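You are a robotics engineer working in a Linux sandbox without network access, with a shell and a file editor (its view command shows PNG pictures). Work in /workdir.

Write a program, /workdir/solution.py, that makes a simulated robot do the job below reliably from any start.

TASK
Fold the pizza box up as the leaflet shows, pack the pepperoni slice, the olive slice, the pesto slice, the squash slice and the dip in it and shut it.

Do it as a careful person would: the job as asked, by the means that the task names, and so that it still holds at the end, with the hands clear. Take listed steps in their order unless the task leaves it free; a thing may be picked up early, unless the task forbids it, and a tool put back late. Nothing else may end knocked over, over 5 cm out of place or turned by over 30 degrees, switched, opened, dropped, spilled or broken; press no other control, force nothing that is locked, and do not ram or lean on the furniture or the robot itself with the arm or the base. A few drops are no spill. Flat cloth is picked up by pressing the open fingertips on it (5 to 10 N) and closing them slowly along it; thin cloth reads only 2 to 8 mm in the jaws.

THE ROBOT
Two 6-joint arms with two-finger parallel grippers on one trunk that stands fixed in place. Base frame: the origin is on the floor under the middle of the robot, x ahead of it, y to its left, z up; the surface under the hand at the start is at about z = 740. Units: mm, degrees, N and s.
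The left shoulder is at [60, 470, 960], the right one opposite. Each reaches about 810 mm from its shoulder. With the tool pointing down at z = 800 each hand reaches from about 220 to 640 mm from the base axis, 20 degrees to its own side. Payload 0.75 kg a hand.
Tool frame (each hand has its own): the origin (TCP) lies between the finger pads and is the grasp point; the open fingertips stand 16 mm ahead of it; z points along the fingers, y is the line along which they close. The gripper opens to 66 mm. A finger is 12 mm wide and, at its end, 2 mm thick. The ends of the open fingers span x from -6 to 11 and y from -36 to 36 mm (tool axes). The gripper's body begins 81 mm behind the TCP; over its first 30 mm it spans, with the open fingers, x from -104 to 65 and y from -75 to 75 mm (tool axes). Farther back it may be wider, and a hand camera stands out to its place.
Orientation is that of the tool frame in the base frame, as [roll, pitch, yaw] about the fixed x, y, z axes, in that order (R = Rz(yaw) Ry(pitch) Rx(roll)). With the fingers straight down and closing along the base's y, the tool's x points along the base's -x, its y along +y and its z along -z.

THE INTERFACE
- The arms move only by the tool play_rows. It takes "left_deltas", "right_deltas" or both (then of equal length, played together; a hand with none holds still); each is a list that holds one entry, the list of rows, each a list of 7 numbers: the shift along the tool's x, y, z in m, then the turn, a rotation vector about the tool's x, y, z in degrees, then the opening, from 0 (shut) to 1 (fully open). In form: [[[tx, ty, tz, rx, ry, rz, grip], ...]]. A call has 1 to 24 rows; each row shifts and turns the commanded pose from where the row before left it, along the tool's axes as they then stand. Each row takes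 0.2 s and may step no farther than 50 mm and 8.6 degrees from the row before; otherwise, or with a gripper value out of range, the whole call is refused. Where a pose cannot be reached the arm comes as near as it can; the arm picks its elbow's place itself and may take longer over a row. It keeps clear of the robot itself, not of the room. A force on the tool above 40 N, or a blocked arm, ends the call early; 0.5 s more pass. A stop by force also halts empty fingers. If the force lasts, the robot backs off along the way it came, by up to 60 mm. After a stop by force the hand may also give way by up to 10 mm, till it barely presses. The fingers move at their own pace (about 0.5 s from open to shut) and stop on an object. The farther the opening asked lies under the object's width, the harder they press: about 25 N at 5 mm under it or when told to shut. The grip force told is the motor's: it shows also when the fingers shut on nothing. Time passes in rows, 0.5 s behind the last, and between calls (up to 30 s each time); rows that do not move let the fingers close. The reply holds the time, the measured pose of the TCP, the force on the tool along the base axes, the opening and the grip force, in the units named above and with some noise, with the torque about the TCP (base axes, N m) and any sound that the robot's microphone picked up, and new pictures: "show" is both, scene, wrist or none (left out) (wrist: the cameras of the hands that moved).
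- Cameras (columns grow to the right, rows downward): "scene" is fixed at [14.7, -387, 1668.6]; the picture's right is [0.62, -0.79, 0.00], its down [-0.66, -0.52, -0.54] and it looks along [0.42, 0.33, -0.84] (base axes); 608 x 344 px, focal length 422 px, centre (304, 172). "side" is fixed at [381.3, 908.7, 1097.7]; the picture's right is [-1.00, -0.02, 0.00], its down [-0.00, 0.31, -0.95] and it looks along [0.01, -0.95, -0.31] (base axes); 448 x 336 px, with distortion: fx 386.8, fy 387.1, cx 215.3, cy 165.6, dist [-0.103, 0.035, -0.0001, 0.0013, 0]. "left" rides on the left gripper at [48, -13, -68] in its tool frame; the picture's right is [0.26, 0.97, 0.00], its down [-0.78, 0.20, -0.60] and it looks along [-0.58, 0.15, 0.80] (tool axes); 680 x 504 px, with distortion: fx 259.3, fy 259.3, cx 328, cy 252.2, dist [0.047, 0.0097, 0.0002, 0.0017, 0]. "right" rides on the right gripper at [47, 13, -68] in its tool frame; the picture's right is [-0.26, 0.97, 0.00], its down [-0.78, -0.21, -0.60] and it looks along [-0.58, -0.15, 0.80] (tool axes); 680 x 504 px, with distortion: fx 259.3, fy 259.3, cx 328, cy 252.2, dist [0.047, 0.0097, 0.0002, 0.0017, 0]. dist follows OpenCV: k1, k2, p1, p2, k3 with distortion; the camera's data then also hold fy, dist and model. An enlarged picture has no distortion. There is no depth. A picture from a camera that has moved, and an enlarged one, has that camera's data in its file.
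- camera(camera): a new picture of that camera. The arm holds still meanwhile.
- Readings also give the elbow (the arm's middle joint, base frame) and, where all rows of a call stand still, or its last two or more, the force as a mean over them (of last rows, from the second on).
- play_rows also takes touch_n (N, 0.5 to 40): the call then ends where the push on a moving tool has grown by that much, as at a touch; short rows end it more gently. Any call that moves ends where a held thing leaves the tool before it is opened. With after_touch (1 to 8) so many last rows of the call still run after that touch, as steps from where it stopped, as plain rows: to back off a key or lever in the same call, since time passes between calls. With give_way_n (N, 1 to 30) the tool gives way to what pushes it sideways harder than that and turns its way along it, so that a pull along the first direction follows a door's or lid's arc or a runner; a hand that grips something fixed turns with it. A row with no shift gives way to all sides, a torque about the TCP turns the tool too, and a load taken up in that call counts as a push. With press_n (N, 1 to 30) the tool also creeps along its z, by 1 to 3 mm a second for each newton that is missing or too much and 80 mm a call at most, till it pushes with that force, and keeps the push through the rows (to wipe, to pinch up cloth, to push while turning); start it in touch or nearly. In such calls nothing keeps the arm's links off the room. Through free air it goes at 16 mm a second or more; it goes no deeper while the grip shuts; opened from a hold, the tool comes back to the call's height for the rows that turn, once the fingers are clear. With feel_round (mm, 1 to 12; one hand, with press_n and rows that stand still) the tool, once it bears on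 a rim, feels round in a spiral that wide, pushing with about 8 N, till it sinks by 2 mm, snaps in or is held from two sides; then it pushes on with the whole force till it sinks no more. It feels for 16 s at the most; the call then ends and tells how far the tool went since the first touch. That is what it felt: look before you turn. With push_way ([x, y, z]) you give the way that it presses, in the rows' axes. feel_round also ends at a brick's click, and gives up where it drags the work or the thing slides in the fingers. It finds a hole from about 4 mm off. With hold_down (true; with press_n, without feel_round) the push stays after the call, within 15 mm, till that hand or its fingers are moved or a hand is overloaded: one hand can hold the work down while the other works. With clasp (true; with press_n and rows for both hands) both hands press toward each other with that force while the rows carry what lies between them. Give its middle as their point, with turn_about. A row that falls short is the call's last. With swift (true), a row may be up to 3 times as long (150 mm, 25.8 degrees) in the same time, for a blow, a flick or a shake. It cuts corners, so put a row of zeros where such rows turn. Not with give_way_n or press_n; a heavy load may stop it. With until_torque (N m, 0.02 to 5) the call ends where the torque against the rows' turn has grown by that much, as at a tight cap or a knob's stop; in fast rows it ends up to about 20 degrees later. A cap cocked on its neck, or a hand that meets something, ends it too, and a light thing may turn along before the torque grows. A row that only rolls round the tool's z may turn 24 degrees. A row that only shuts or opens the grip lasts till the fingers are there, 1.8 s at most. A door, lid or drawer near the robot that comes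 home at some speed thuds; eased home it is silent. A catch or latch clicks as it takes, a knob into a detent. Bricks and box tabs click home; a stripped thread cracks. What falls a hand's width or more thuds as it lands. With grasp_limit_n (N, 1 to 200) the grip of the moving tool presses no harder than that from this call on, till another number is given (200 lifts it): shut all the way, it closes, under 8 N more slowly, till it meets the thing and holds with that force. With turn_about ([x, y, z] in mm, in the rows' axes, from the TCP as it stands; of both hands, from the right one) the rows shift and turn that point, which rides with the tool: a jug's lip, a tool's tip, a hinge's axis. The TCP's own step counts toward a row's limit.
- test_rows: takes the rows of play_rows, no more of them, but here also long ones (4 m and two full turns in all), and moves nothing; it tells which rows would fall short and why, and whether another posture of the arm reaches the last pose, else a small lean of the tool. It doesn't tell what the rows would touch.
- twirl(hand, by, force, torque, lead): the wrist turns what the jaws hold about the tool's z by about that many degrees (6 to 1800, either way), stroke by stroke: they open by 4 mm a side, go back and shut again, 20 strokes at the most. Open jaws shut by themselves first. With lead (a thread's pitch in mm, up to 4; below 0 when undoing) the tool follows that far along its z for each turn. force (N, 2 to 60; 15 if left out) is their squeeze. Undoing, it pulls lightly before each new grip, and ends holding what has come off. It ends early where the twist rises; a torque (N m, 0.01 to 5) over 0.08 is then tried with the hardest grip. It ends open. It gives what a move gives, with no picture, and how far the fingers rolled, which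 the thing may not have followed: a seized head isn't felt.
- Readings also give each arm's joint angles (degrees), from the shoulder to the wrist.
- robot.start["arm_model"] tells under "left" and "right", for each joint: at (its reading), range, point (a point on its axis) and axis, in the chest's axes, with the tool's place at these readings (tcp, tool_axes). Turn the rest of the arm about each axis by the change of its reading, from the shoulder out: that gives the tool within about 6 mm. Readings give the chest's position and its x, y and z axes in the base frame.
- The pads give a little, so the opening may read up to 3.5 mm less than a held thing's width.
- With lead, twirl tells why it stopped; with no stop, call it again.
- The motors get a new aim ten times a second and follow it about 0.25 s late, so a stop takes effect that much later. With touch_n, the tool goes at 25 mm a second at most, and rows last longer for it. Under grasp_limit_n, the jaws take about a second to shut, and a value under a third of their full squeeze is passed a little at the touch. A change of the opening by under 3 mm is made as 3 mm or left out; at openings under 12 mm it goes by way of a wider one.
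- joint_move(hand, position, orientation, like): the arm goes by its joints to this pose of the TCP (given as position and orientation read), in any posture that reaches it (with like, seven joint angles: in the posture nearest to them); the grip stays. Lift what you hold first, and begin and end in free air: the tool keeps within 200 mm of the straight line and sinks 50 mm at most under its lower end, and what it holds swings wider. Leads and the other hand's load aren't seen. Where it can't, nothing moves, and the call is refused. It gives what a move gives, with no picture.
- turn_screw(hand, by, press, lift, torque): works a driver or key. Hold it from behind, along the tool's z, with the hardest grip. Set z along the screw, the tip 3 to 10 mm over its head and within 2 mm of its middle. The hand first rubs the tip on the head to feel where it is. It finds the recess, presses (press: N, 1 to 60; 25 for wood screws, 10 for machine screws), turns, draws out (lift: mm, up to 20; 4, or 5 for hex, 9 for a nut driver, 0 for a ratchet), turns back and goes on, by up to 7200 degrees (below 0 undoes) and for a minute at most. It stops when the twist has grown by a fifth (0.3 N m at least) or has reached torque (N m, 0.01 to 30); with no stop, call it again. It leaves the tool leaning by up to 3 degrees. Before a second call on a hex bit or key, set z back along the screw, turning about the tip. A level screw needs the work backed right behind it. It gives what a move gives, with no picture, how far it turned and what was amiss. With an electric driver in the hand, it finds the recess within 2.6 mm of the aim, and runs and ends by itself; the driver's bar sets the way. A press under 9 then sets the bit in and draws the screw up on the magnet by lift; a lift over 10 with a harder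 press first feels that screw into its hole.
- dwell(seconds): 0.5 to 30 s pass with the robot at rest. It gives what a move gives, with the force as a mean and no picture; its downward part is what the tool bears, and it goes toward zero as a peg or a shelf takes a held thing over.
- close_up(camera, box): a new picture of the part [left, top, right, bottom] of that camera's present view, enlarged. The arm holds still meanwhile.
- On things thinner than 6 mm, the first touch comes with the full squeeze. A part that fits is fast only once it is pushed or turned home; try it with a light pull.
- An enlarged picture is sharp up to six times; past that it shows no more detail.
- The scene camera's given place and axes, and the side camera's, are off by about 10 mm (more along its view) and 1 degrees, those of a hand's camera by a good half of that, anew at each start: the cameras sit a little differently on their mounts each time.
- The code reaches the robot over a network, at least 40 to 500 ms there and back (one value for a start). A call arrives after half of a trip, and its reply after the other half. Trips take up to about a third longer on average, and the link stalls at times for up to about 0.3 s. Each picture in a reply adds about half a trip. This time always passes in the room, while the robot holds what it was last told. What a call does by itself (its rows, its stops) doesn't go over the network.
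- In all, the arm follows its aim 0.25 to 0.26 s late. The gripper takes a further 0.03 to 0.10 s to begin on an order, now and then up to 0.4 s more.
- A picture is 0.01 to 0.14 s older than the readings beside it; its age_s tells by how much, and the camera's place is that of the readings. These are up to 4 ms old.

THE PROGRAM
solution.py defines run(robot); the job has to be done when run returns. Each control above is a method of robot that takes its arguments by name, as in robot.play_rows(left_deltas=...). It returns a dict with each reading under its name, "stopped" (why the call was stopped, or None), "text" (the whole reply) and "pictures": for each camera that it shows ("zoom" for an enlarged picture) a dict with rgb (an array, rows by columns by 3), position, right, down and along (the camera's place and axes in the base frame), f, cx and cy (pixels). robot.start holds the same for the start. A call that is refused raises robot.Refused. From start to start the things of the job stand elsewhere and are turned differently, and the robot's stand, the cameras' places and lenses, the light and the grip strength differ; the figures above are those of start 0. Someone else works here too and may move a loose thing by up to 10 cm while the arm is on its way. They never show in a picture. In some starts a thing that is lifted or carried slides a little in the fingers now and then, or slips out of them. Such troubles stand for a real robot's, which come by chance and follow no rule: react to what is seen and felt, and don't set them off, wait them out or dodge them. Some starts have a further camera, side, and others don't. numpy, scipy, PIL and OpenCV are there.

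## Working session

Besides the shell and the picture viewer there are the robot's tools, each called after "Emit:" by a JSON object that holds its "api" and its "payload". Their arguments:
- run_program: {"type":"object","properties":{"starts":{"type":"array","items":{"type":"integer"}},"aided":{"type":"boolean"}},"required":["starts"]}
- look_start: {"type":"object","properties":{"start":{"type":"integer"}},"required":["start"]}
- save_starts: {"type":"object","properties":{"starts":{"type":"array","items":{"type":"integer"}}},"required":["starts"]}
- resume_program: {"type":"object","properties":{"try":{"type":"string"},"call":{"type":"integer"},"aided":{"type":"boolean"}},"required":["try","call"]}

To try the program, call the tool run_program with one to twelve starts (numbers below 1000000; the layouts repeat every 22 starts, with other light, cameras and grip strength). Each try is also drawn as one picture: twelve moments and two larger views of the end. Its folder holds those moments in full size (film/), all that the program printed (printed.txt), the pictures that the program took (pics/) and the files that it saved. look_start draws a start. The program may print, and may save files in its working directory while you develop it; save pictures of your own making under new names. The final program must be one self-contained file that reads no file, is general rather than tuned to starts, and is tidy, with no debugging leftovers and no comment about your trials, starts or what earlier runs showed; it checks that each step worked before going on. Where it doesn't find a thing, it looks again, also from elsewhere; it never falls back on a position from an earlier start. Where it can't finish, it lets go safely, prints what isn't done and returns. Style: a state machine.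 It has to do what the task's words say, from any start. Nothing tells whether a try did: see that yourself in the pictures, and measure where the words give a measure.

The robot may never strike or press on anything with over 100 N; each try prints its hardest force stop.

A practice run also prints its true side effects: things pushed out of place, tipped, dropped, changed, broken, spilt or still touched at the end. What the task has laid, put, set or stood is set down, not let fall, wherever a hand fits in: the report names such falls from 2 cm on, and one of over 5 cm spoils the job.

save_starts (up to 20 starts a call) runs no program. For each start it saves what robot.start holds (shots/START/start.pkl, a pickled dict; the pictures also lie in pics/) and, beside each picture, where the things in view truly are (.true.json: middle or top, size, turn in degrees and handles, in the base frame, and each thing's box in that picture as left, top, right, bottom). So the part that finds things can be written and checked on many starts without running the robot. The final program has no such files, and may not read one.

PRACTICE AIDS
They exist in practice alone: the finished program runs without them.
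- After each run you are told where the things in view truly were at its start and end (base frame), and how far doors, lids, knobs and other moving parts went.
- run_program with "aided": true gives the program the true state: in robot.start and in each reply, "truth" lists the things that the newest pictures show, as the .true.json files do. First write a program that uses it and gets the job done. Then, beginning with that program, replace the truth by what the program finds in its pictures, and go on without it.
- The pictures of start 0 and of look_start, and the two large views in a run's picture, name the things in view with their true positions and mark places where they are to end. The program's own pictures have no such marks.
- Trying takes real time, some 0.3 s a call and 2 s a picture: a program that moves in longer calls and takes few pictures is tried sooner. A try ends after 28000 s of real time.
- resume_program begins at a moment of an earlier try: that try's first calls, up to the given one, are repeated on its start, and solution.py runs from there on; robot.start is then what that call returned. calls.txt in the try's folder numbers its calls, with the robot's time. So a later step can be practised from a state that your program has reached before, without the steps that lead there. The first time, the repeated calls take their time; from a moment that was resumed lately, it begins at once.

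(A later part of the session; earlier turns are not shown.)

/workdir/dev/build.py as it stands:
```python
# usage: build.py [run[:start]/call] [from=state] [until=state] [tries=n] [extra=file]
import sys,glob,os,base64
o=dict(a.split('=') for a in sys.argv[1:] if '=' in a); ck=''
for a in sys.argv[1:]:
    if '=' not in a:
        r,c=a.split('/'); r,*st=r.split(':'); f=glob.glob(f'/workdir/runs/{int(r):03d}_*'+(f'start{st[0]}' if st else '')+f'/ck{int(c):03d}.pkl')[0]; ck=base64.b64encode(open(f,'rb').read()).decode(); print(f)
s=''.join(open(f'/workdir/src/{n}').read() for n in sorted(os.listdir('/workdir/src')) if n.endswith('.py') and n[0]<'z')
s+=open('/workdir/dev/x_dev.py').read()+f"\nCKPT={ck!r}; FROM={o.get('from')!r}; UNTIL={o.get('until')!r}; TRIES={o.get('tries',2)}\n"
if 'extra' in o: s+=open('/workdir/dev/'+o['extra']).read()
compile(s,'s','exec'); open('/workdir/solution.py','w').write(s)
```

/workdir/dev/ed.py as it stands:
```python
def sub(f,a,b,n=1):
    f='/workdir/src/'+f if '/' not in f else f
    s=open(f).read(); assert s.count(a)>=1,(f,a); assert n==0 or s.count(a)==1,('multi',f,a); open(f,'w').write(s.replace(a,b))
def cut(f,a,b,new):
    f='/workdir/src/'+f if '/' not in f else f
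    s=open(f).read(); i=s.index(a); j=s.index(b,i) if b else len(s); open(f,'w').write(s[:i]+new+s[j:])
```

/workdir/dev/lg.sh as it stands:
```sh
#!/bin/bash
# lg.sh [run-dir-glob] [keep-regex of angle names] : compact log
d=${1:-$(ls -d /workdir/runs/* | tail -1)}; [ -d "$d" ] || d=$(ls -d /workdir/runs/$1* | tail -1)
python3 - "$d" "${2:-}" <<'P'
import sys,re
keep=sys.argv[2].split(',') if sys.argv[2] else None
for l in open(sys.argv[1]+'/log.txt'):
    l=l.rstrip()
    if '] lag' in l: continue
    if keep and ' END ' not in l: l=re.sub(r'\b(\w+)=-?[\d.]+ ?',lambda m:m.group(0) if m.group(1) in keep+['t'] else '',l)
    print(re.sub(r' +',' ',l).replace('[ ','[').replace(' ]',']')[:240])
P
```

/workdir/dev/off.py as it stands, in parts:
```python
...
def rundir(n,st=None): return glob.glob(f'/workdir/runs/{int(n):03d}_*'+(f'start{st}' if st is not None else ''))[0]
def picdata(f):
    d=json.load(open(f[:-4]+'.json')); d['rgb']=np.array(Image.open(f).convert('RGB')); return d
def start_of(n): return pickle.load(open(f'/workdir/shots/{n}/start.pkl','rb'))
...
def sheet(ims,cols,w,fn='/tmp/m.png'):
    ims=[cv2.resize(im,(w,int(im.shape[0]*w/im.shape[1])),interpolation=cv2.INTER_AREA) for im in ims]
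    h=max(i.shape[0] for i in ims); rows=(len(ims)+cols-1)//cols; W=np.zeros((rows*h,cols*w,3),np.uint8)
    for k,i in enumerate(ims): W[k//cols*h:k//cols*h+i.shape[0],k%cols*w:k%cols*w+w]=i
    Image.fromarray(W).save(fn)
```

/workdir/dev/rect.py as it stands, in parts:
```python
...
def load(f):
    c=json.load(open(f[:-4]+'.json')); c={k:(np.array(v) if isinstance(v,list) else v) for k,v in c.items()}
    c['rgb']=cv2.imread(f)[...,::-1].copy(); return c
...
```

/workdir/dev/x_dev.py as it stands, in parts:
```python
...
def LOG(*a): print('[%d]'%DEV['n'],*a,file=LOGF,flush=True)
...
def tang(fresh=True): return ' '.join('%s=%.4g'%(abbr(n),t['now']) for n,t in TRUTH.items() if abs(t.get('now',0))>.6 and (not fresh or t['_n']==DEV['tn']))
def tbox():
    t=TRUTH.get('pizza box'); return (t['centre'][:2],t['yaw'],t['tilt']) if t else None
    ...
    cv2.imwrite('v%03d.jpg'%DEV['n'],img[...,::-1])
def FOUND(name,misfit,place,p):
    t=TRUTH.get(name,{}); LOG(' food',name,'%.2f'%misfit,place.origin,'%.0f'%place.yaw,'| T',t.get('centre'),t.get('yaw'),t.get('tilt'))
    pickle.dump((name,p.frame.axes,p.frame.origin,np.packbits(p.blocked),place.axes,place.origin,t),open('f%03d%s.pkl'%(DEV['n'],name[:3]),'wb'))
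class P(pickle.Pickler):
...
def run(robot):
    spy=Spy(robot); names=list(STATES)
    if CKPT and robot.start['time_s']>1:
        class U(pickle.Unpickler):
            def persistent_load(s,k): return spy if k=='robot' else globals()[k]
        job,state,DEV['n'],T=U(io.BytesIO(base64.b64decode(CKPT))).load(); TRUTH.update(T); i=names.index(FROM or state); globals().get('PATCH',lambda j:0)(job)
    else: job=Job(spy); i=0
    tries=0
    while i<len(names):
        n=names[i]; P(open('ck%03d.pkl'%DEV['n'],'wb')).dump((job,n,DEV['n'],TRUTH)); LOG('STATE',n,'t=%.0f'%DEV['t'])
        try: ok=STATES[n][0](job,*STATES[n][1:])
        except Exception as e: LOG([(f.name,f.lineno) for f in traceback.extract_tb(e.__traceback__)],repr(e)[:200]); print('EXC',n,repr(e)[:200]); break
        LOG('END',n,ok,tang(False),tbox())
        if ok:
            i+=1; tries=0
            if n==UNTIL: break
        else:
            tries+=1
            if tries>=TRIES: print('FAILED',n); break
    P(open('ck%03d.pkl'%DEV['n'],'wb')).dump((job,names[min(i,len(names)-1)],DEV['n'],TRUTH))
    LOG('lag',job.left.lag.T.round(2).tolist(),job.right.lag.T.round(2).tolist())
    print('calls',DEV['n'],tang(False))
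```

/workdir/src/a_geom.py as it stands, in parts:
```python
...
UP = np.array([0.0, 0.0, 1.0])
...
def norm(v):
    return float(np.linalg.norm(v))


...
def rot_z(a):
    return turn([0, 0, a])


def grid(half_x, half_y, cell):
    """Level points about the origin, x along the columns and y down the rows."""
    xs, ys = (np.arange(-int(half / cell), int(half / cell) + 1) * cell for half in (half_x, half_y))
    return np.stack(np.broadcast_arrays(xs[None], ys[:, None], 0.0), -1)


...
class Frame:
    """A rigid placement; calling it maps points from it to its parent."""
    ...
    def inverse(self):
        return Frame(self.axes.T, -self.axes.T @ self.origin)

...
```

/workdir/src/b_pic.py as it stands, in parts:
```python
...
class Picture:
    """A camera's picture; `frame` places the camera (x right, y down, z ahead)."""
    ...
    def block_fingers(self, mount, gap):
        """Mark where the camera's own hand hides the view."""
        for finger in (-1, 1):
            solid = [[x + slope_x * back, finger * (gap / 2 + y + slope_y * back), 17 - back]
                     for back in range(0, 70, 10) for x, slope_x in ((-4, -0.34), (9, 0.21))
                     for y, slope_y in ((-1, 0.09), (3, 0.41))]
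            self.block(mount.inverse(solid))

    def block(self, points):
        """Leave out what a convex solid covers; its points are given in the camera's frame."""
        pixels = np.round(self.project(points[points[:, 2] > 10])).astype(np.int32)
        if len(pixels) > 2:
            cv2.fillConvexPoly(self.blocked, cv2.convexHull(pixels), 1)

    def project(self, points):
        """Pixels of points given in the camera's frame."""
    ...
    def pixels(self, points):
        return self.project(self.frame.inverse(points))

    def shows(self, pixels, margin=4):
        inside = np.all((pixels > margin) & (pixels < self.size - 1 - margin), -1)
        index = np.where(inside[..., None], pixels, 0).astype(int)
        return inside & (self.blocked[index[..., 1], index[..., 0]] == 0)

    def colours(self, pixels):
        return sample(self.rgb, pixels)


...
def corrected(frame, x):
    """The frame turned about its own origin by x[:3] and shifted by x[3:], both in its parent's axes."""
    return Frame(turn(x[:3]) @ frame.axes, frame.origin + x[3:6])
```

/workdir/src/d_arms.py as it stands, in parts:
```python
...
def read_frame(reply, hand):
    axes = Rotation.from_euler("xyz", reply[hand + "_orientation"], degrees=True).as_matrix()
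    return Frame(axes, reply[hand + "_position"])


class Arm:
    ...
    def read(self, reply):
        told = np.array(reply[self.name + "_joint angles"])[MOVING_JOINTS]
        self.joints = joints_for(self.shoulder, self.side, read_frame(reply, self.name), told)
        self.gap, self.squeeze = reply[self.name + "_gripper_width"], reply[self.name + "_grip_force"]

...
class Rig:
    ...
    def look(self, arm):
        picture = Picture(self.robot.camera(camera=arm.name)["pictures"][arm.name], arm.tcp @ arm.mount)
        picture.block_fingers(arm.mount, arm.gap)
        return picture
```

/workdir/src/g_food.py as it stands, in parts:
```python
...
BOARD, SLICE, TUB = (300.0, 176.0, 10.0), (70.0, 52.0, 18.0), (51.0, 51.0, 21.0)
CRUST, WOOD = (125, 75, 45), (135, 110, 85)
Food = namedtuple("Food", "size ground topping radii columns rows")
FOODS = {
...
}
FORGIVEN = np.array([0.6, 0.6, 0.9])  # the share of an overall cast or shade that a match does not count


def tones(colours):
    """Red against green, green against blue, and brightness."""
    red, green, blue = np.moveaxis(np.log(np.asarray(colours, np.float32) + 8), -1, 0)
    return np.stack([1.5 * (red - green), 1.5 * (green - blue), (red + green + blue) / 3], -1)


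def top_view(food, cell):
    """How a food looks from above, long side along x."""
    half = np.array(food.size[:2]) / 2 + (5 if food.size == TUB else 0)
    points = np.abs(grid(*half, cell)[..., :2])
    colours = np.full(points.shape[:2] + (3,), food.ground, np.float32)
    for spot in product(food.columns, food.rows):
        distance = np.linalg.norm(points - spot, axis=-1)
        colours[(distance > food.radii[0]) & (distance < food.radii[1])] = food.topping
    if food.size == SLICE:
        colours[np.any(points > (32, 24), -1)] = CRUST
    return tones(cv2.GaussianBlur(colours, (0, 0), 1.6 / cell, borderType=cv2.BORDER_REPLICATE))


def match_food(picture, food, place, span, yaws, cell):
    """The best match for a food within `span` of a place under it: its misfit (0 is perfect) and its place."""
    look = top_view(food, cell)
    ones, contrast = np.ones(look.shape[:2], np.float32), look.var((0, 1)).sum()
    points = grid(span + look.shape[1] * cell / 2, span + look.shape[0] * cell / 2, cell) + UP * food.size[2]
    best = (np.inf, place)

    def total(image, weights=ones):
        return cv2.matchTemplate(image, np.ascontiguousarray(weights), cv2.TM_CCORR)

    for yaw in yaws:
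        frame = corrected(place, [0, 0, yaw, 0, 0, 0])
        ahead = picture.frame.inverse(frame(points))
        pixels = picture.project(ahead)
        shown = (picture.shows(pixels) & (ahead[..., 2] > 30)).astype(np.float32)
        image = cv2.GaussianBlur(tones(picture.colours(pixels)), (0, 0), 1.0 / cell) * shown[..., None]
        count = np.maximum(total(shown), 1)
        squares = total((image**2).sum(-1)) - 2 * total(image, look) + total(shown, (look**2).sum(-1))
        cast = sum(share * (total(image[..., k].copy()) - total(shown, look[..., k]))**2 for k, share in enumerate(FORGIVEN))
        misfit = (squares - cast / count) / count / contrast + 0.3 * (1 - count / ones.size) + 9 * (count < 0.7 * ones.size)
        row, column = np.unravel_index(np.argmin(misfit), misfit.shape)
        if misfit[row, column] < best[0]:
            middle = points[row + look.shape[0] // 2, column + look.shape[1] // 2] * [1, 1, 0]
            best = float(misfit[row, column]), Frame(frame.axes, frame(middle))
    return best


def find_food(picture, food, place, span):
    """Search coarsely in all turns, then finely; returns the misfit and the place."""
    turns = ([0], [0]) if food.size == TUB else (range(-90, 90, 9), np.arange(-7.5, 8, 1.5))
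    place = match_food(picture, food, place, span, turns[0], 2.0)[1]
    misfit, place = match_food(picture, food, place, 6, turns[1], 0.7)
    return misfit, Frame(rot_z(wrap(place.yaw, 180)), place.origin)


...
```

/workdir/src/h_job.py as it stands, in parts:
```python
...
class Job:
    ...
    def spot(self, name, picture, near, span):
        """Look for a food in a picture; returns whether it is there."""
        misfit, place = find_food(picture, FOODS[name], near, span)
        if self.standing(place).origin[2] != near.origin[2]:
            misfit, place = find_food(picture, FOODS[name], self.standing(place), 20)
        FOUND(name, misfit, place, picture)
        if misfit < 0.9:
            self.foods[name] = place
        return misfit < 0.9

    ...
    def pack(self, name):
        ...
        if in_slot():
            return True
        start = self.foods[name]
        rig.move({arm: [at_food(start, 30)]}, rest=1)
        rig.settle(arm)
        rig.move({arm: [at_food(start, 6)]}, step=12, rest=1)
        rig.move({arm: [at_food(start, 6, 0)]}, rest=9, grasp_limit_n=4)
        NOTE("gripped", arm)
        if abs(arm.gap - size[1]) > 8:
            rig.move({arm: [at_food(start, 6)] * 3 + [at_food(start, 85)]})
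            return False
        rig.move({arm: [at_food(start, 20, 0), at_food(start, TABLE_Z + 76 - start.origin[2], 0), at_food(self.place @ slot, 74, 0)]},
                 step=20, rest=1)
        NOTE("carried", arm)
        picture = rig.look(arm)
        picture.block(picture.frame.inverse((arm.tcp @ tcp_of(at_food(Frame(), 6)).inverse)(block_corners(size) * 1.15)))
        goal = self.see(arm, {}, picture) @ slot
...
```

```bash
cd /workdir/dev; cat >> off.py <<'E'
def runpic(d,call,cam):
    """picture taken at a call number of a (resumed) run"""
    fs=sorted(glob.glob(d+f'/pics/*_{cam}.png')); return fs
def food_cases(run,st=None):
    d=rundir(run,st); out=[]
    calls=sorted({int(os.path.basename(f)[1:4]) for f in glob.glob(d+'/[fv][0-9]*.pkl')})
    for f in sorted(glob.glob(d+'/f[0-9]*.pkl')): out.append((int(os.path.basename(f)[1:4]),pickle.load(open(f,'rb'))))
    return d,out
E
ls ../runs/051_start8/pics | head -40; tail -42 ../runs/051_start8/calls.txt | head -12
```

```text
599_right.json
599_right.png
602_right.json
602_right.png
604_right.json
604_right.png
610_right.json
610_right.png
617_right.json
617_right.png
624_right.json
624_right.png
626_right.json
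626_right.png
629_right.json
629_right.png
631_right.json
631_right.png
633_right.json
633_right.png
635_right.json
635_right.png
637_right.json
637_right.png
527 1189.2 s play_rows
528 1189.5 s camera
529 1192.5 s play_rows
530 1196.4 s play_rows
531 1196.8 s camera
532 1199.5 s play_rows
533 1201.2 s play_rows
534 1201.7 s camera
535 1205.2 s play_rows
536 1205.5 s camera
537 1207.7 s play_rows
538 1209.4 s play_rows
```

```bash
cd /workdir/dev; python3 - <<'E'
from ed import *
cut('/workdir/dev/off.py','def runpic(',None,'''def load_pic(d):
    p=Picture.__new__(Picture); p.__dict__.update(d); p.rgb=p.rgb.astype(np.float32); p.frame=Frame(*p.frame); return p
def food_cases(run,st=None):
    for f in sorted(glob.glob(rundir(run,st)+'/f[0-9]*.pkl')):
        name,p,pl,t=pickle.load(open(f,'rb')); yield int(os.path.basename(f)[1:4]),name,load_pic(p),Frame(*pl),t
''')
sub('/workdir/dev/x_dev.py',"pickle.dump((name,p.frame.axes,p.frame.origin,np.packbits(p.blocked),place.axes,place.origin,t)","pickle.dump((name,dump_pic(p),(place.axes,place.origin),t)")
sub('/workdir/dev/x_dev.py',"def FOUND(","def dump_pic(p): return dict(p.__dict__,rgb=p.rgb.round().astype(np.uint8),frame=(p.frame.axes,p.frame.origin))\ndef FOUND(")
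E
cat > /tmp/a.py <<'E'
exec(open('off.py').read())
d=rundir(51); fs=sorted(glob.glob(d+'/pics/*right.png')); calls=[531,534,536,542,549,556,558,560,562,564,566,568]
for f in sorted(glob.glob(d+'/f[0-9]*.pkl')):
    x=pickle.load(open(f,'rb'))
    if len(x)==4: continue
    name,ax,o,bl,pa,po,t=x; p=Picture(picdata(fs[calls.index(int(os.path.basename(f)[1:4]))]),Frame(ax,o)); p.blocked=np.unpackbits(bl)[:p.blocked.size].reshape(p.blocked.shape)
    pickle.dump((name,dict(p.__dict__,rgb=p.rgb.round().astype(np.uint8),frame=(ax,o)),(pa,po),t),open(f,'wb'))
ims=[];pat=[]
for c,name,p,pl,t in food_cases(51):
    if c in(536,556,558,560):
        im=p.rgb.copy(); im[p.blocked>0]*=.6; im[p.blocked>0,2]+=60; ims.append(im.clip(0,255).astype(np.uint8))
        fr=Frame(rot_z(t['yaw']+90),[t['centre'][0]-2,t['centre'][1],t['centre'][2]+9]); pat.append(p.colours(p.pixels(fr(grid(54,40,.2)[::-1]))).astype(np.uint8))
        print(c,p.colours(p.pixels(fr(np.array([[[0,7,0],[-7,-11.5,0],[-14,-8,0],[0,0,0],[-14,11,0]]])))).round())
sheet(ims+pat,4,360)
E
python3 /tmp/a.py
```

```text
536 [[[195. 119.  66.]
  [137.  58.  56.]
  [137.  57.  55.]
  [204. 150.  90.]
  [133.  55.  53.]]]
556 [[[171. 109.  62.]
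  [110.  52.  47.]
  [100.  46.  46.]
  [174. 128.  77.]
  [101.  47.  46.]]]
558 [[[160. 146. 106.]
  [ 56.  47.  39.]
  [161. 133.  82.]
  [138. 120.  89.]
  [152. 133.  96.]]]
560 [[[171. 155. 113.]
  [ 51.  49.  50.]
  [171. 141.  89.]
  [143. 121.  86.]
  [150. 129.  90.]]]
```

View /tmp/m.png

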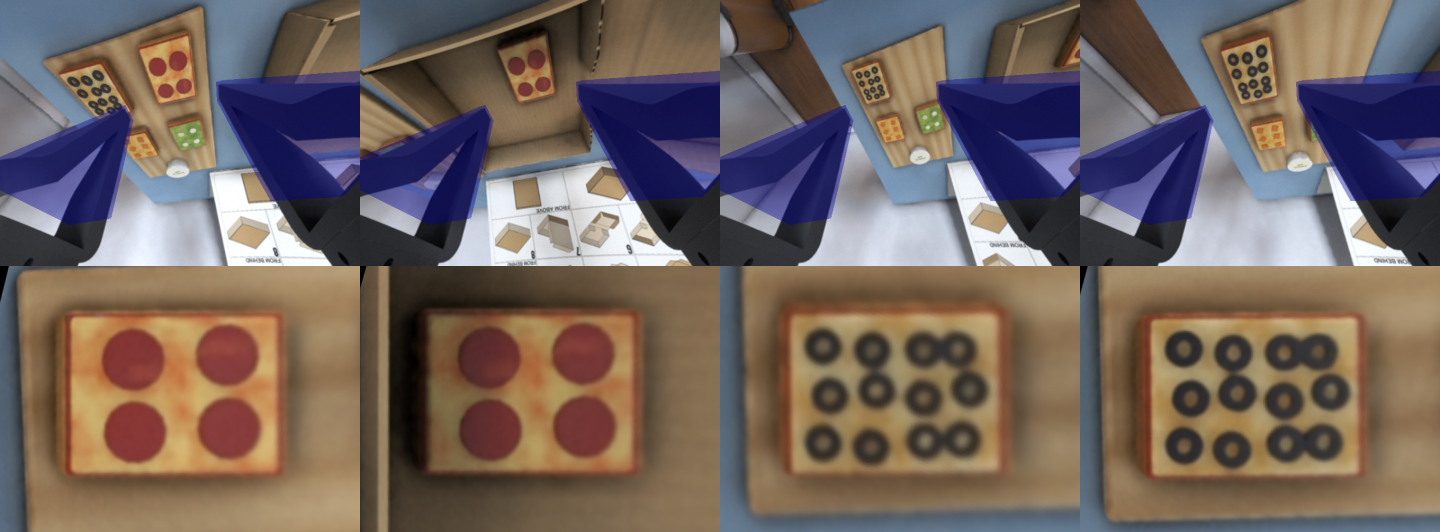

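```bash
cd /workdir/dev; cat > /tmp/e.py <<'E'
import sys; sys.path.insert(0,'/workdir/dev')
from ed import *
cut('g_food.py','Food = namedtuple','FORGIVEN','''Food = namedtuple("Food", "size ground topping radii spots")
FOODS = {
    "pepperoni slice": Food(SLICE, (185, 130, 75), (120, 48, 45), (-1, 9.2), ((-13, 10), (16, 11), (-12, -12), (16, -10))),
    "olive slice": Food(SLICE, (165, 137, 90), (50, 44, 40), (2.2, 5.6),
                        ((-21, 14), (-6, 13), (9, 13), (20, 13), (-19, -1), (-5, 1), (9, -1), (23, 1),
                         (-21, -15), (-7, -16), (9, -14), (21, -14))),
    "pesto slice": Food(SLICE, (105, 117, 53), (188, 171, 140), (-1, 5.3), ((-13, 11), (14, 11), (-12, -10), (16, -9))),
    "squash slice": Food(SLICE, (182, 136, 68), (168, 87, 37), (-1, 6),
                         ((-20, 11), (0, 12), (21, 12), (-20, -12), (1, -12), (21, -11))),
    "dip": Food(TUB, WOOD, (208, 195, 175), (-1, 25.5), ((0, 0),)),
}
''')
sub('g_food.py','(5 if food.size == TUB else 0)','(5 if food.size == TUB else -1)')
sub('g_food.py','points = np.abs(grid(*half, cell)[..., :2])','points = grid(*half, cell)[..., :2]')
sub('g_food.py','in product(food.columns, food.rows)','in food.spots')
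sub('g_food.py','np.any(points > (32, 24), -1)','np.any(np.abs(points) > (31.7, 23.3), -1)')
sub('g_food.py','(0, 0), 1.6 / cell','(0, 0), 2.0 / cell')
sub('g_food.py','cv2.GaussianBlur(tones(picture.colours(pixels)), (0, 0), 1.0 / cell)','tones(cv2.GaussianBlur(picture.colours(pixels), (0, 0), 1.6 / cell))')
sub('g_food.py','range(-90, 90, 9)','range(-180, 180, 8)')
sub('g_food.py','(125, 75, 45)','(140, 80, 48)')
sub('h_job.py','abs(arm.gap - size[1]) > 8','not 36 < arm.gap < 58')
E
python3 /tmp/e.py; cat > /tmp/a.py <<'E'
exec(open('off.py').read())
for c,name,p,pl,t in food_cases(51):
    if c in(534,536,556,560,564):
      o=[]
      for k,f in FOODS.items():
        m,pl=find_food(p,f,Frame(origin=[400,-250,742.4 if c==556 else 750]),260); o.append('%s %.2f %s %.0f'%(k[:3],m,pl.origin[:2].round(),pl.yaw))
      print(c,' | '.join(o))
for n in (0,4,5,8,13,14,16,17,20):
    s=start_of(n); p=Picture(s['pictures']['right']); 
    m=read_frame(s,'right').inverse@p.frame; p.block_fingers(m,66); T={}
    for cam in('scene','right'): T.update({t['name']:t for t in json.load(open(f'/workdir/shots/{n}/pics/000_{cam}.true.json'))['things']})
    o=[]; t0=time.time()
    for k,f in FOODS.items():
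        c,pl=find_food(p,f,Frame(origin=[420,-250,750]),280); t=T[k]; d=pl.origin[:2]-t['centre'][:2]
        if norm(d)<45:
            q=Picture(s['pictures']['right']); q.blocked=p.blocked.copy(); q.block(q.frame.inverse(pl([[a,b,18] for a in(-25,25) for b in(-20,20)])))
            c2=find_food(q,f,Frame(origin=[420,-250,750]),280)[0]
            o.append('%s %.2f/%.2f'%(k[:3],c,c2))
        else: o.append('%s  -- /%.2f'%(k[:3],c))
    print('%2d'%n,' | '.join(o),'%.1f'%(time.time()-t0))
E
python3 /tmp/a.py
```

```text
534 pep 0.14 [ 323. -289.] 1 | oli 0.44 [ 328. -379.] 2 | pes 0.29 [ 430. -283.] 6 | squ 0.59 [ 436. -372.] 2 | dip 0.80 [ 531. -321.] 0
536 pep 0.17 [ 322. -288.] 1 | oli 0.83 [ 327. -377.] 2 | pes 0.45 [ 430. -283.] 7 | squ 1.28 [ 434. -371.] 2 | dip 1.18 [ 489. -269.] 0
556 pep 0.37 [357. -44.] -2 | oli 1.18 [411. -46.] -3 | pes 2.20 [ 659. -149.] -16 | squ 5.28 [408. -29.] 6 | dip 1.12 [413. -82.] 0
560 pep 1.53 [ 317. -482.] -2 | oli 0.62 [ 328. -379.] 2 | pes 2.26 [ 323. -300.] 4 | squ 0.96 [ 436. -373.] 2 | dip 1.06 [ 319. -303.] 0
564 pep 1.36 [ 277. -491.] -2 | oli 0.50 [ 328. -380.] 2 | pes 2.17 [ 353. -321.] 88 | squ 0.65 [ 437. -373.] 0 | dip 1.07 [ 352. -323.] 0
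 0 pep 1.16/1.38 | oli 0.86/1.37 | pes 1.56/2.13 | squ 0.45/3.14 | dip 0.36/1.18 15.4
 4 pep 0.33/1.24 | oli 0.60/1.21 | pes 1.53/2.04 | squ 1.27/3.40 | dip  -- /1.22 14.6
 5 pep 0.15/1.33 | oli 0.46/1.17 | pes 1.18/2.14 | squ 0.63/3.96 | dip 0.69/1.34 14.7
 8 pep 0.16/1.26 | oli 0.46/1.32 | pes  -- /2.21 | squ 0.58/4.39 | dip 0.72/1.03 12.9
13 pep 0.13/1.33 | oli 0.46/1.08 | pes 0.27/2.23 | squ 0.41/3.85 | dip 0.46/1.28 14.5
14 pep 0.16/1.07 | oli 0.38/1.18 | pes 1.77/2.27 | squ 0.35/3.43 | dip 0.60/1.30 14.4
16 pep 0.12/1.25 | oli 0.43/1.13 | pes  -- /2.37 | squ 0.30/3.57 | dip 0.34/1.25 13.5
17 pep  -- /0.33 | oli 0.79/1.19 | pes 1.94/2.52 | squ 1.33/4.16 | dip  -- /1.25 13.5
20 pep 0.15/1.16 | oli 0.54/1.05 | pes 0.17/2.18 | squ 0.34/3.50 | dip 0.26/1.26 15.5
```

```bash
cd /workdir/dev; cat > /tmp/e.py <<'E'
import sys; sys.path.insert(0,'/workdir/dev')
from ed import *
cut('g_food.py','FORGIVEN =','\n\ndef tones','CAST = np.array([0.5, 0.7, 1.3])  # an overall shift of the tones by this much rules a match out\n')
cut('g_food.py','    ones, contrast =','    points = grid(span','''    mean, ones = look.mean((0, 1)), np.ones(look.shape[:2], np.float32)
    look -= mean
''')
cut('g_food.py','        image = tones(','        row, column','''        image = (tones(cv2.GaussianBlur(picture.colours(pixels), (0, 0), 1.6 / cell)) - mean) * shown[..., None]
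        count = np.maximum(total(shown), 1)
        cast = np.stack([total(image[..., k].copy()) / count for k in range(3)], -1)
        spread = np.sqrt(np.maximum(total((image**2).sum(-1)) / count - (cast**2).sum(-1), 1e-4))
        contrast = np.sqrt((look**2).sum(-1).mean())
        misfit = (1 - total(image, look) / count / (spread * contrast) + ((cast / CAST)**2).sum(-1)
                  + 0.3 * np.log(spread / contrast)**2 + 3 * np.maximum(0, 0.95 - count / ones.size))
''')
E
python3 /tmp/e.py; python3 /tmp/a.py
```

```text
534 pep -21.81 [ 171. -441.] -80 | oli -86.21 [ 162. -456.] 12 | pes -165.34 [ 169. -429.] 7 | squ -224.75 [ 169. -438.] -0 | dip -168.43 [ 172. -435.] 0
536 pep -13.29 [686. -82.] -24 | oli -105.54 [ 397. -413.] -58 | pes -185.09 [ 404. -413.] -48 | squ -156.76 [ 256. -157.] 28 | dip -111.99 [ 265. -135.] 0
556 pep -19.21 [ 447. -332.] 36 | oli -93.71 [ 441. -314.] 68 | pes -168.02 [ 447. -340.] -44 | squ -183.41 [272.  18.] -34 | dip -161.84 [ 434. -299.] 0
560 pep -23.64 [ 657. -191.] -69 | oli -55.70 [ 418. -272.] 48 | pes -153.36 [ 219. -439.] 10 | squ -199.90 [ 213. -477.] 18 | dip -153.54 [ 223. -448.] 0
564 pep -17.25 [ 192. -508.] 15 | oli -117.33 [ 426. -321.] 40 | pes -162.72 [ 422. -320.] 46 | squ -216.35 [ 196. -509.] -74 | dip -161.79 [ 202. -490.] 0
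 0 pep  -- /-33.82 | oli  -- /-124.89 | pes  -- /-177.96 | squ  -- /-253.37 | dip  -- /-224.78 7.8
 4 pep  -- /-25.75 | oli  -- /-212.64 | pes  -- /-363.40 | squ  -- /-247.76 | dip  -- /-193.05 7.7
 5 pep  -- /-32.83 | oli  -- /-119.32 | pes  -- /-187.26 | squ  -- /-235.98 | dip  -- /-205.84 7.8
 8 pep  -- /-25.02 | oli  -- /-84.35 | pes  -- /-179.80 | squ  -- /-210.09 | dip  -- /-193.15 7.6
13 pep  -- /-29.34 | oli  -- /-99.35 | pes  -- /-196.11 | squ  -- /-240.52 | dip  -- /-173.60 7.8
14 pep  -- /-24.96 | oli  -- /-113.22 | pes  -- /-202.72 | squ  -- /-209.91 | dip  -- /-192.62 8.1
16 pep  -- /-7.07 | oli  -- /-69.48 | pes  -- /-161.84 | squ  -- /-206.07 | dip  -- /-121.86 7.9
17 pep  -- /-30.77 | oli  -- /-119.63 | pes  -- /-206.35 | squ  -- /-252.82 | dip  -- /-160.40 7.8
20 pep  -- /-20.78 | oli  -- /-109.98 | pes  -- /-186.74 | squ  -- /-190.13 | dip  -- /-164.08 7.7
```

```bash
cd /workdir/dev; cat > /tmp/e.py <<'E'
import sys; sys.path.insert(0,'/workdir/dev')
from ed import *
cut('g_food.py','def match_food(','def find_food(','''def match_food(picture, food, place, span, yaws, cell):
    """The best match for a food within `span` of a place under it: its misfit (0 is perfect) and its place."""
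    look = top_view(food, cell)
    tone, (height, width) = look.mean((0, 1)), look.shape[:2]
    look -= tone
    contrast = np.sqrt((look**2).sum(-1).mean())
    points = grid(span + width * cell / 2, span + height * cell / 2, cell) + UP * food.size[2]
    middles = np.s_[height // 2:-(height // 2), width // 2:-(width // 2)]
    best = (np.inf, place)

    def local_mean(image):
        return cv2.blur(image.astype(np.float32), (width, height))[middles]

    for yaw in yaws:
        frame = corrected(place, [0, 0, yaw, 0, 0, 0])
        ahead = picture.frame.inverse(frame(points))
        pixels = picture.project(ahead)
        shown = picture.shows(pixels) & (ahead[..., 2] > 30)
        image = (tones(cv2.GaussianBlur(picture.colours(pixels), (0, 0), 1.6 / cell)) - tone) * shown[..., None]
        cast = local_mean(image)
        spread = np.sqrt(np.maximum(local_mean((image**2).sum(-1)) - (cast**2).sum(-1), 1e-4))
        likeness = cv2.matchTemplate(image, look, cv2.TM_CCORR) / (width * height * spread * contrast)
        misfit = 1 - likeness + ((cast / CAST)**2).sum(-1) + 0.3 * np.log(spread / contrast)**2 + 1 - local_mean(shown)
        at = np.unravel_index(np.argmin(misfit), misfit.shape)
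        if misfit[at] < best[0]:
            best = float(misfit[at]), Frame(frame.axes, frame(points[middles][at] * [1, 1, 0]))
    return best


''')
E
python3 /tmp/e.py; python3 /tmp/a.py
```

```text
534 pep 0.09 [ 323. -289.] 1 | oli 0.15 [ 328. -379.] 2 | pes 0.18 [ 430. -283.] 7 | squ 0.21 [ 436. -372.] 2 | dip 0.41 [ 531. -321.] 0
536 pep 0.11 [ 322. -288.] 1 | oli 0.41 [ 327. -377.] 2 | pes 0.26 [ 429. -283.] 7 | squ 0.62 [ 435. -371.] 2 | dip 0.66 [ 517. -319.] 0
556 pep 0.26 [357. -44.] -2 | oli 0.80 [409. -46.] -3 | pes 1.52 [ 358. -248.] 10 | squ 1.54 [369. -44.] 0 | dip 0.85 [ 599. -189.] 0
560 pep 1.22 [ 410. -374.] 2 | oli 0.18 [ 328. -379.] 2 | pes 1.51 [ 442. -328.] 90 | squ 0.31 [ 436. -373.] 2 | dip 0.61 [ 517. -323.] 0
564 pep 1.34 [ 385. -377.] 3 | oli 0.16 [ 328. -380.] 2 | pes 1.60 [ 329. -380.] 2 | squ 0.41 [ 437. -374.] 2 | dip 0.90 [ 329. -326.] 0
 0 pep 0.66/1.08 | oli 0.48/0.84 | pes 0.58/1.44 | squ 0.17/1.23 | dip 0.20/0.88 13.9
 4 pep 0.30/1.11 | oli 0.22/0.83 | pes 0.69/1.45 | squ 0.51/1.28 | dip  -- /0.82 13.7
 5 pep 0.08/1.16 | oli 0.18/0.78 | pes 0.79/1.47 | squ 0.25/1.28 | dip 0.33/0.87 13.5
 8 pep 0.12/1.29 | oli 0.17/0.75 | pes 0.94/1.43 | squ 0.20/1.23 | dip  -- /0.67 13.9
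13 pep 0.07/1.01 | oli 0.18/0.81 | pes 0.52/1.36 | squ 0.17/1.25 | dip 0.22/0.82 14.0
14 pep 0.08/0.99 | oli 0.15/0.86 | pes 0.88/1.54 | squ 0.15/1.34 | dip 0.29/0.81 14.2
16 pep 0.06/1.01 | oli 0.17/0.81 | pes 1.26/1.45 | squ 0.14/1.28 | dip 0.17/0.87 13.9
17 pep  -- /0.17 | oli 0.31/0.88 | pes 0.98/1.61 | squ 0.40/1.30 | dip  -- /0.84 12.0
20 pep 0.08/1.00 | oli 0.24/0.83 | pes 0.09/1.25 | squ 0.18/1.28 | dip 0.14/0.77 13.8
```

```bash
cd /workdir/dev; sed -i 's/misfit < 0.9/misfit < 0.58/' ../src/h_job.py; python3 - <<'E'
from ed import *
sub('/workdir/dev/x_dev.py',"LOG('END',n,ok,tang(False),tbox())","LOG('END',n,ok,tang(False) if n in('inner wall','back wall','shut') else '',tbox())")
E
python3 build.py 51/556
```

```text
/workdir/runs/051_start8/ck556.pkl
```

Emit:
{"api": "resume_program", "payload": {"try": "051_start8", "call": 556, "aided": true}}

```text
start 8: the program ran to its end; ended at 1318 s after 34 calls; force stops 0; side effects: pizza pesto is still touched; picture: runs/052_start8/film.png
truly, at the start (base frame, mm): pizza box middle [355.0, 49.0, 741.0], turned 3.0 degrees; pepperoni slice middle [326.0, -290.0, 759.0], turned -89.0 degrees; pizza box inside top [355.0, 50.0, 742.0], turned 3.0 degrees; olive slice middle [332.0, -380.0, 759.0], turned -88.0 degrees; pesto slice middle [434.0, -284.0, 759.0], turned -84.0 degrees; squash slice middle [440.0, -374.0, 759.0], turned -88.0 degrees; dip middle [539.0, -323.0, 760.0], turned -87.0 degrees; pizza box left front ear middle [245.0, -78.0, 741.0], turned to -0.0 degrees (shut 90.0, open 0.0); pizza box front wall middle [361.0, -72.0, 741.0], turned to -0.0 degrees (shut 90.0, open 0.0); pizza box left side middle [239.0, 44.0, 741.0], turned to 0.0 degrees (shut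 90.0, open 0.0); pizza box wall top middle [362.0, -100.0, 741.0], turned to -0.0 degrees (shut 90.0, open 0.0); pizza box inner wall middle [363.0, -128.0, 741.0], turned to -0.0 degrees (shut 90.0, open 0.0); pizza box right front ear middle [477.0, -68.0, 741.0], turned to -0.0 degrees (shut 90.0, open 0.0); pizza box right side middle [472.0, 54.0, 741.0], turned to 0.0 degrees (shut 90.0, open 0.0); pizza box left back ear middle [234.0, 164.0, 741.0], turned to 0.0 degrees (shut 90.0, open 0.0); pizza box back wall middle [350.0, 170.0, 741.0], turned to -0.0 degrees (shut 90.0, open 0.0)
truly, at the end (base frame, mm): pizza box middle [398.0, -78.0, 741.0], turned -1.0 degrees; pepperoni slice middle [358.0, -46.0, 751.0], turned -91.0 degrees; pizza box inside top [398.0, -77.0, 742.0], turned -1.0 degrees; olive slice middle [356.0, -110.0, 751.0], turned -91.0 degrees; pesto slice middle [429.0, -44.0, 817.0], turned -91.0 degrees; squash slice middle [440.0, -374.0, 759.0], turned -88.0 degrees; dip middle [539.0, -323.0, 760.0], turned -87.0 degrees; pizza box right back ear middle [464.0, 14.0, 767.0], turned to 88.1 degrees (shut 90.0, open 0.0); pizza box right side middle [489.0, -80.0, 767.0], turned to 89.3 degrees (shut 90.0, open 0.0); pizza box back wall middle [400.0, 40.0, 753.0], turned to 28.3 degrees (shut 90.0, open 0.0); pizza box left back ear middle [336.0, 16.0, 767.0], turned to 89.5 degrees (shut 90.0, open 0.0); pizza box wall top middle [396.0, -171.0, 792.0], turned to 91.2 degrees (shut 90.0, open 0.0); pizza box left side middle [306.0, -77.0, 767.0], turned to 89.3 degrees (shut 90.0, open 0.0); pizza box inner wall middle [396.0, -168.0, 767.0], turned to 88.0 degrees (shut 90.0, open 0.0); pizza box front wall middle [396.0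, -174.0, 767.0], turned to 89.4 degrees (shut 90.0, open 0.0); pizza box lid flap middle [404.0, 220.0, 869.0], turned to 74.8 degrees (shut 90.0, open 0.0)
truly, parts that move: pizza box left front ear turns from 90 (shut) to 0 (open) degrees: -0 at the start, -0 to 89.6 on the way, 89.6 at the end; pizza box front wall turns from 90 (shut) to 0 (open) degrees: -0 at the start, -0 to 89.4 on the way, 89.4 at the end; pizza box left side turns from 90 (shut) to 0 (open) degrees: 0 at the start, 0 to 89.3 on the way, 89.3 at the end; pizza box wall top turns from 90 (shut) to 0 (open) degrees: -0 at the start, -0 to 91.2 on the way, 91.2 at the end; pizza box inner wall turns from 90 (shut) to 0 (open) degrees: -0 at the start, -0 to 88 on the way, 88 at the end; pizza box right front ear turns from 90 (shut) to 0 (open) degrees: -0 at the start, -0 to 89.6 on the way, 89.6 at the end; pizza box right side turns from 90 (shut) to 0 (open) degrees: 0 at the start, 0 to 89.3 on the way, 89.3 at the end; pizza box left back ear turns from 90 (shut) to 0 (open) degrees: 0 at the start, 0 to 89.5 on the way, 89.5 at the end
EXC pesto slice Trouble('the box is not where it was')
calls 590 ns=89.3 nbe=89.5 bw=28.3 wt=91.2 nfe=89.6 lf=74.8 fbe=88.1 iw=88 fw=89.4 ffe=89.6 fs=89.3 lid=-1 fg=90.7 ng=83.8
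```

```bash
cd /workdir; dev/lg.sh "" lf | grep -v "tuck r" | cut -c1-170
```

```text
[556] STATE olive slice t=1246
[558] food olive slice 0.15 [328.2 -378.8 750.] 2 | T [332.0, -380.0, 759.0] -88.0 0
[560] food olive slice 0.19 [328.2 -379.5 750.] 2 | T [332.0, -380.0, 759.0] -88.0 0
[563] gripped [329.7 -378.2 756.3] miss [1.2 1.2 0.3] gap 50.0 3.0 F [-6. -1. 1.] | lf=74.8 
[564] carried [341.1 -114.5 815.2] miss [-0. -0.4 -1.2] gap 50.0 3.0 F [-6. -10. 1.] | lf=74.8 
[565] see r 93 104 [395.6 -77.7] -1.2 lf=73 | T ([398.0, -78.0], -1.0, 0) lf=74.8 
[567] set [352.3 -109.4 748.1] miss [-1.5 0.7 1.5] gap 50.2 3.4 F [-7. -9. 6.] | lf=74.8 
[570] food olive slice 0.61 [353.3 -108.8 742.4] -1 | T [356.0, -110.0, 751.0] -91.0 0
[572] food olive slice 0.52 [353.1 -109.3 742.4] -1 | T [356.0, -110.0, 751.0] -91.0 0
[574] food olive slice 0.55 [381.8 -109.8 742.4] -1 | T [356.0, -110.0, 751.0] -91.0 0
[576] food olive slice 0.49 [351.7 -108.1 742.4] 0 | T [356.0, -110.0, 751.0] -91.0 0
[578] food olive slice 0.51 [352.4 -108.1 742.4] -1 | T [356.0, -110.0, 751.0] -91.0 0
[578] END olive slice True ([398.0, -78.0], -1.0, 0)
[578] STATE pesto slice t=1292
[580] food pesto slice 0.21 [430.4 -282.7 750.] 7 | T [434.0, -284.0, 759.0] -84.0 0
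[582] food pesto slice 0.14 [429.7 -283.5 750.] 6 | T [434.0, -284.0, 759.0] -84.0 0
[588] gripped [431.8 -284.7 756.2] miss [1.7 -1.3 0.2] gap 43.9 4.8 F [-1. -2. 3.] | lf=74.8 
[589] carried [424.4 -42.8 813.9] miss [-2.3 -1. -2.5] gap 43.5 4.4 F [-10. -15. 1.] | lf=74.8 
[590] [('run', 1555), ('pack', 1403), ('see', 1109)] Trouble('the box is not where it was')
```

```bash
cd /workdir/dev; cat > /tmp/a.py <<'E'
exec(open('off.py').read())
ims=[];d=rundir(52)
for c in(565,590): ims.append(np.array(Image.open(d+'/v%d.jpg'%c)))
for c,name,p,pl,t in food_cases(52):
    if c in(570,574): ims.append(p.rgb.clip(0,255).astype(np.uint8))
sheet(ims,2,600)
E
python3 /tmp/a.py
```

```text
(no output)
```

View /tmp/m.png

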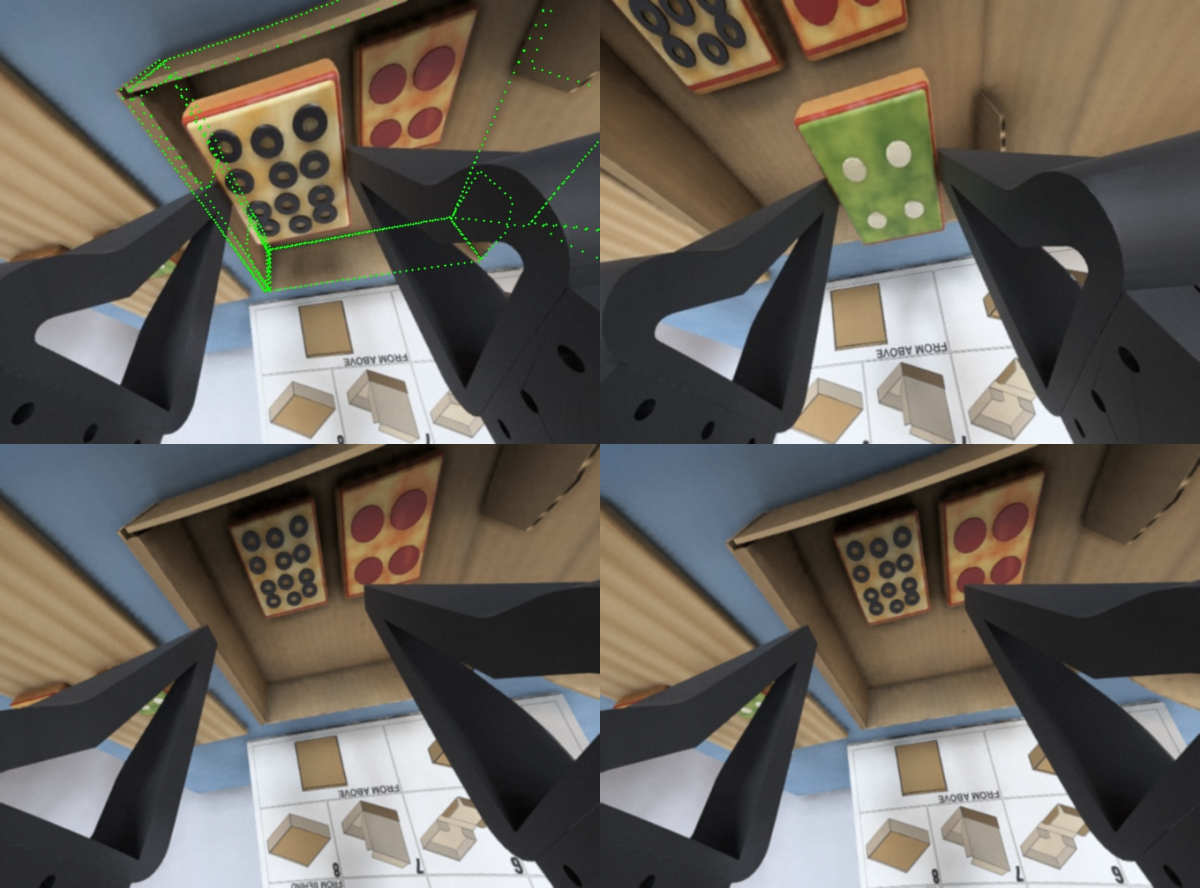

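```bash
cd /workdir/dev; cat > /tmp/e.py <<'E'
import sys; sys.path.insert(0,'/workdir/dev')
from ed import *
sub('g_food.py','''    look -= tone
''','''    ramps = [ramp / np.sqrt(np.mean(ramp**2)) for ramp in np.float32(grid(width // 2, height // 2, 1)).transpose(2, 0, 1)[:2]]
    look -= tone
    look[..., 2] -= sum(ramp * np.mean(ramp * look[..., 2]) for ramp in ramps)
''')
sub('g_food.py','''        cast = local_mean(image)
        spread = np.sqrt(np.maximum(local_mean((image**2).sum(-1)) - (cast**2).sum(-1), 1e-4))
''','''        cast = local_mean(image)
        shade = sum((cv2.matchTemplate(image[..., 2].copy(), ramp, cv2.TM_CCORR) / ramp.size)**2 for ramp in ramps)
        spread = np.sqrt(np.maximum(local_mean((image**2).sum(-1)) - (cast**2).sum(-1) - shade, 1e-4))
''')
sub('g_food.py','[0.5, 0.7, 1.3]','[0.5, 0.7, 1.8]')
E
python3 /tmp/e.py; cat > /tmp/b.py <<'E'
exec(open('off.py').read())
for c,name,p,pl,t in food_cases(52):
    if c in(558,570,572,574,582):
      o=[]
      for k,f in FOODS.items():
        m,pl=find_food(p,f,Frame(origin=[400,-250,742.4 if 569<c<579 else 750]),260); o.append('%s %.2f %s %.0f'%(k[:3],m,pl.origin[:2].round(),pl.yaw))
      print(c,' | '.join(o))
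E
python3 /tmp/b.py; sed -i 's/for n in (0,4,5,8,13,14,16,17,20)/for n in (0,5,13,20)/; s/if c in(534,536,556,560,564)/if c in(556,)/' /tmp/a.py; cat > /tmp/a2.py <<'E'
exec(open('off.py').read())
for n in (0,5,13,20):
    s=start_of(n); p=Picture(s['pictures']['right']); 
    m=read_frame(s,'right').inverse@p.frame; p.block_fingers(m,66); T={}
    for cam in('scene','right'): T.update({t['name']:t for t in json.load(open(f'/workdir/shots/{n}/pics/000_{cam}.true.json'))['things']})
    o=[]; t0=time.time()
    for k,f in FOODS.items():
        c,pl=find_food(p,f,Frame(origin=[420,-250,750]),280); t=T[k]; d=pl.origin[:2]-t['centre'][:2]
        if norm(d)<45:
            q=Picture(s['pictures']['right']); q.blocked=p.blocked.copy(); q.block(q.frame.inverse(pl([[a,b,18] for a in(-25,25) for b in(-20,20)])))
            c2=find_food(q,f,Frame(origin=[420,-250,750]),280)[0]
            o.append('%s %.2f/%.2f'%(k[:3],c,c2))
        else: o.append('%s  -- /%.2f'%(k[:3],c))
    print('%2d'%n,' | '.join(o),'%.1f'%(time.time()-t0))
E
python3 /tmp/a2.py
```

```text
558 pep 1.27 [ 384. -373.] 3 | oli 0.14 [ 328. -379.] 2 | pes 0.19 [ 430. -283.] 7 | squ 0.23 [ 436. -372.] 2 | dip 0.39 [ 527. -321.] 0
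570 pep 0.39 [357. -45.] -2 | oli 0.35 [ 352. -108.] -1 | pes 1.57 [407. -52.] 7 | squ 1.63 [406. -40.] 6 | dip 0.69 [ 429. -131.] 0
572 pep 1.32 [ 417. -374.] 0 | oli 0.38 [ 353. -110.] -1 | pes 0.21 [ 436. -282.] 7 | squ 0.23 [ 441. -373.] 1 | dip 0.41 [ 537. -321.] 0
574 pep 0.57 [356. -45.] -2 | oli 0.36 [ 352. -109.] -1 | pes 1.63 [ 351. -109.] -2 | squ 1.61 [374. -49.] -48 | dip 0.69 [ 429. -130.] 0
582 pep 1.26 [ 421. -353.] -4 | oli 0.87 [ 422. -329.] 0 | pes 0.14 [ 430. -283.] 6 | squ 0.33 [ 435. -371.] 1 | dip 0.42 [ 526. -321.] 0
 0 pep 0.65/1.08 | oli 0.47/0.81 | pes 0.56/1.43 | squ 0.16/1.23 | dip 0.19/0.85 14.7
 5 pep 0.08/1.16 | oli 0.17/0.77 | pes 0.78/1.47 | squ 0.24/1.28 | dip 0.31/0.80 14.6
13 pep 0.07/1.02 | oli 0.16/0.82 | pes 0.52/1.36 | squ 0.16/1.25 | dip 0.21/0.67 14.6
20 pep 0.08/1.01 | oli 0.23/0.84 | pes 0.09/1.25 | squ 0.17/1.27 | dip 0.14/0.71 14.8
```

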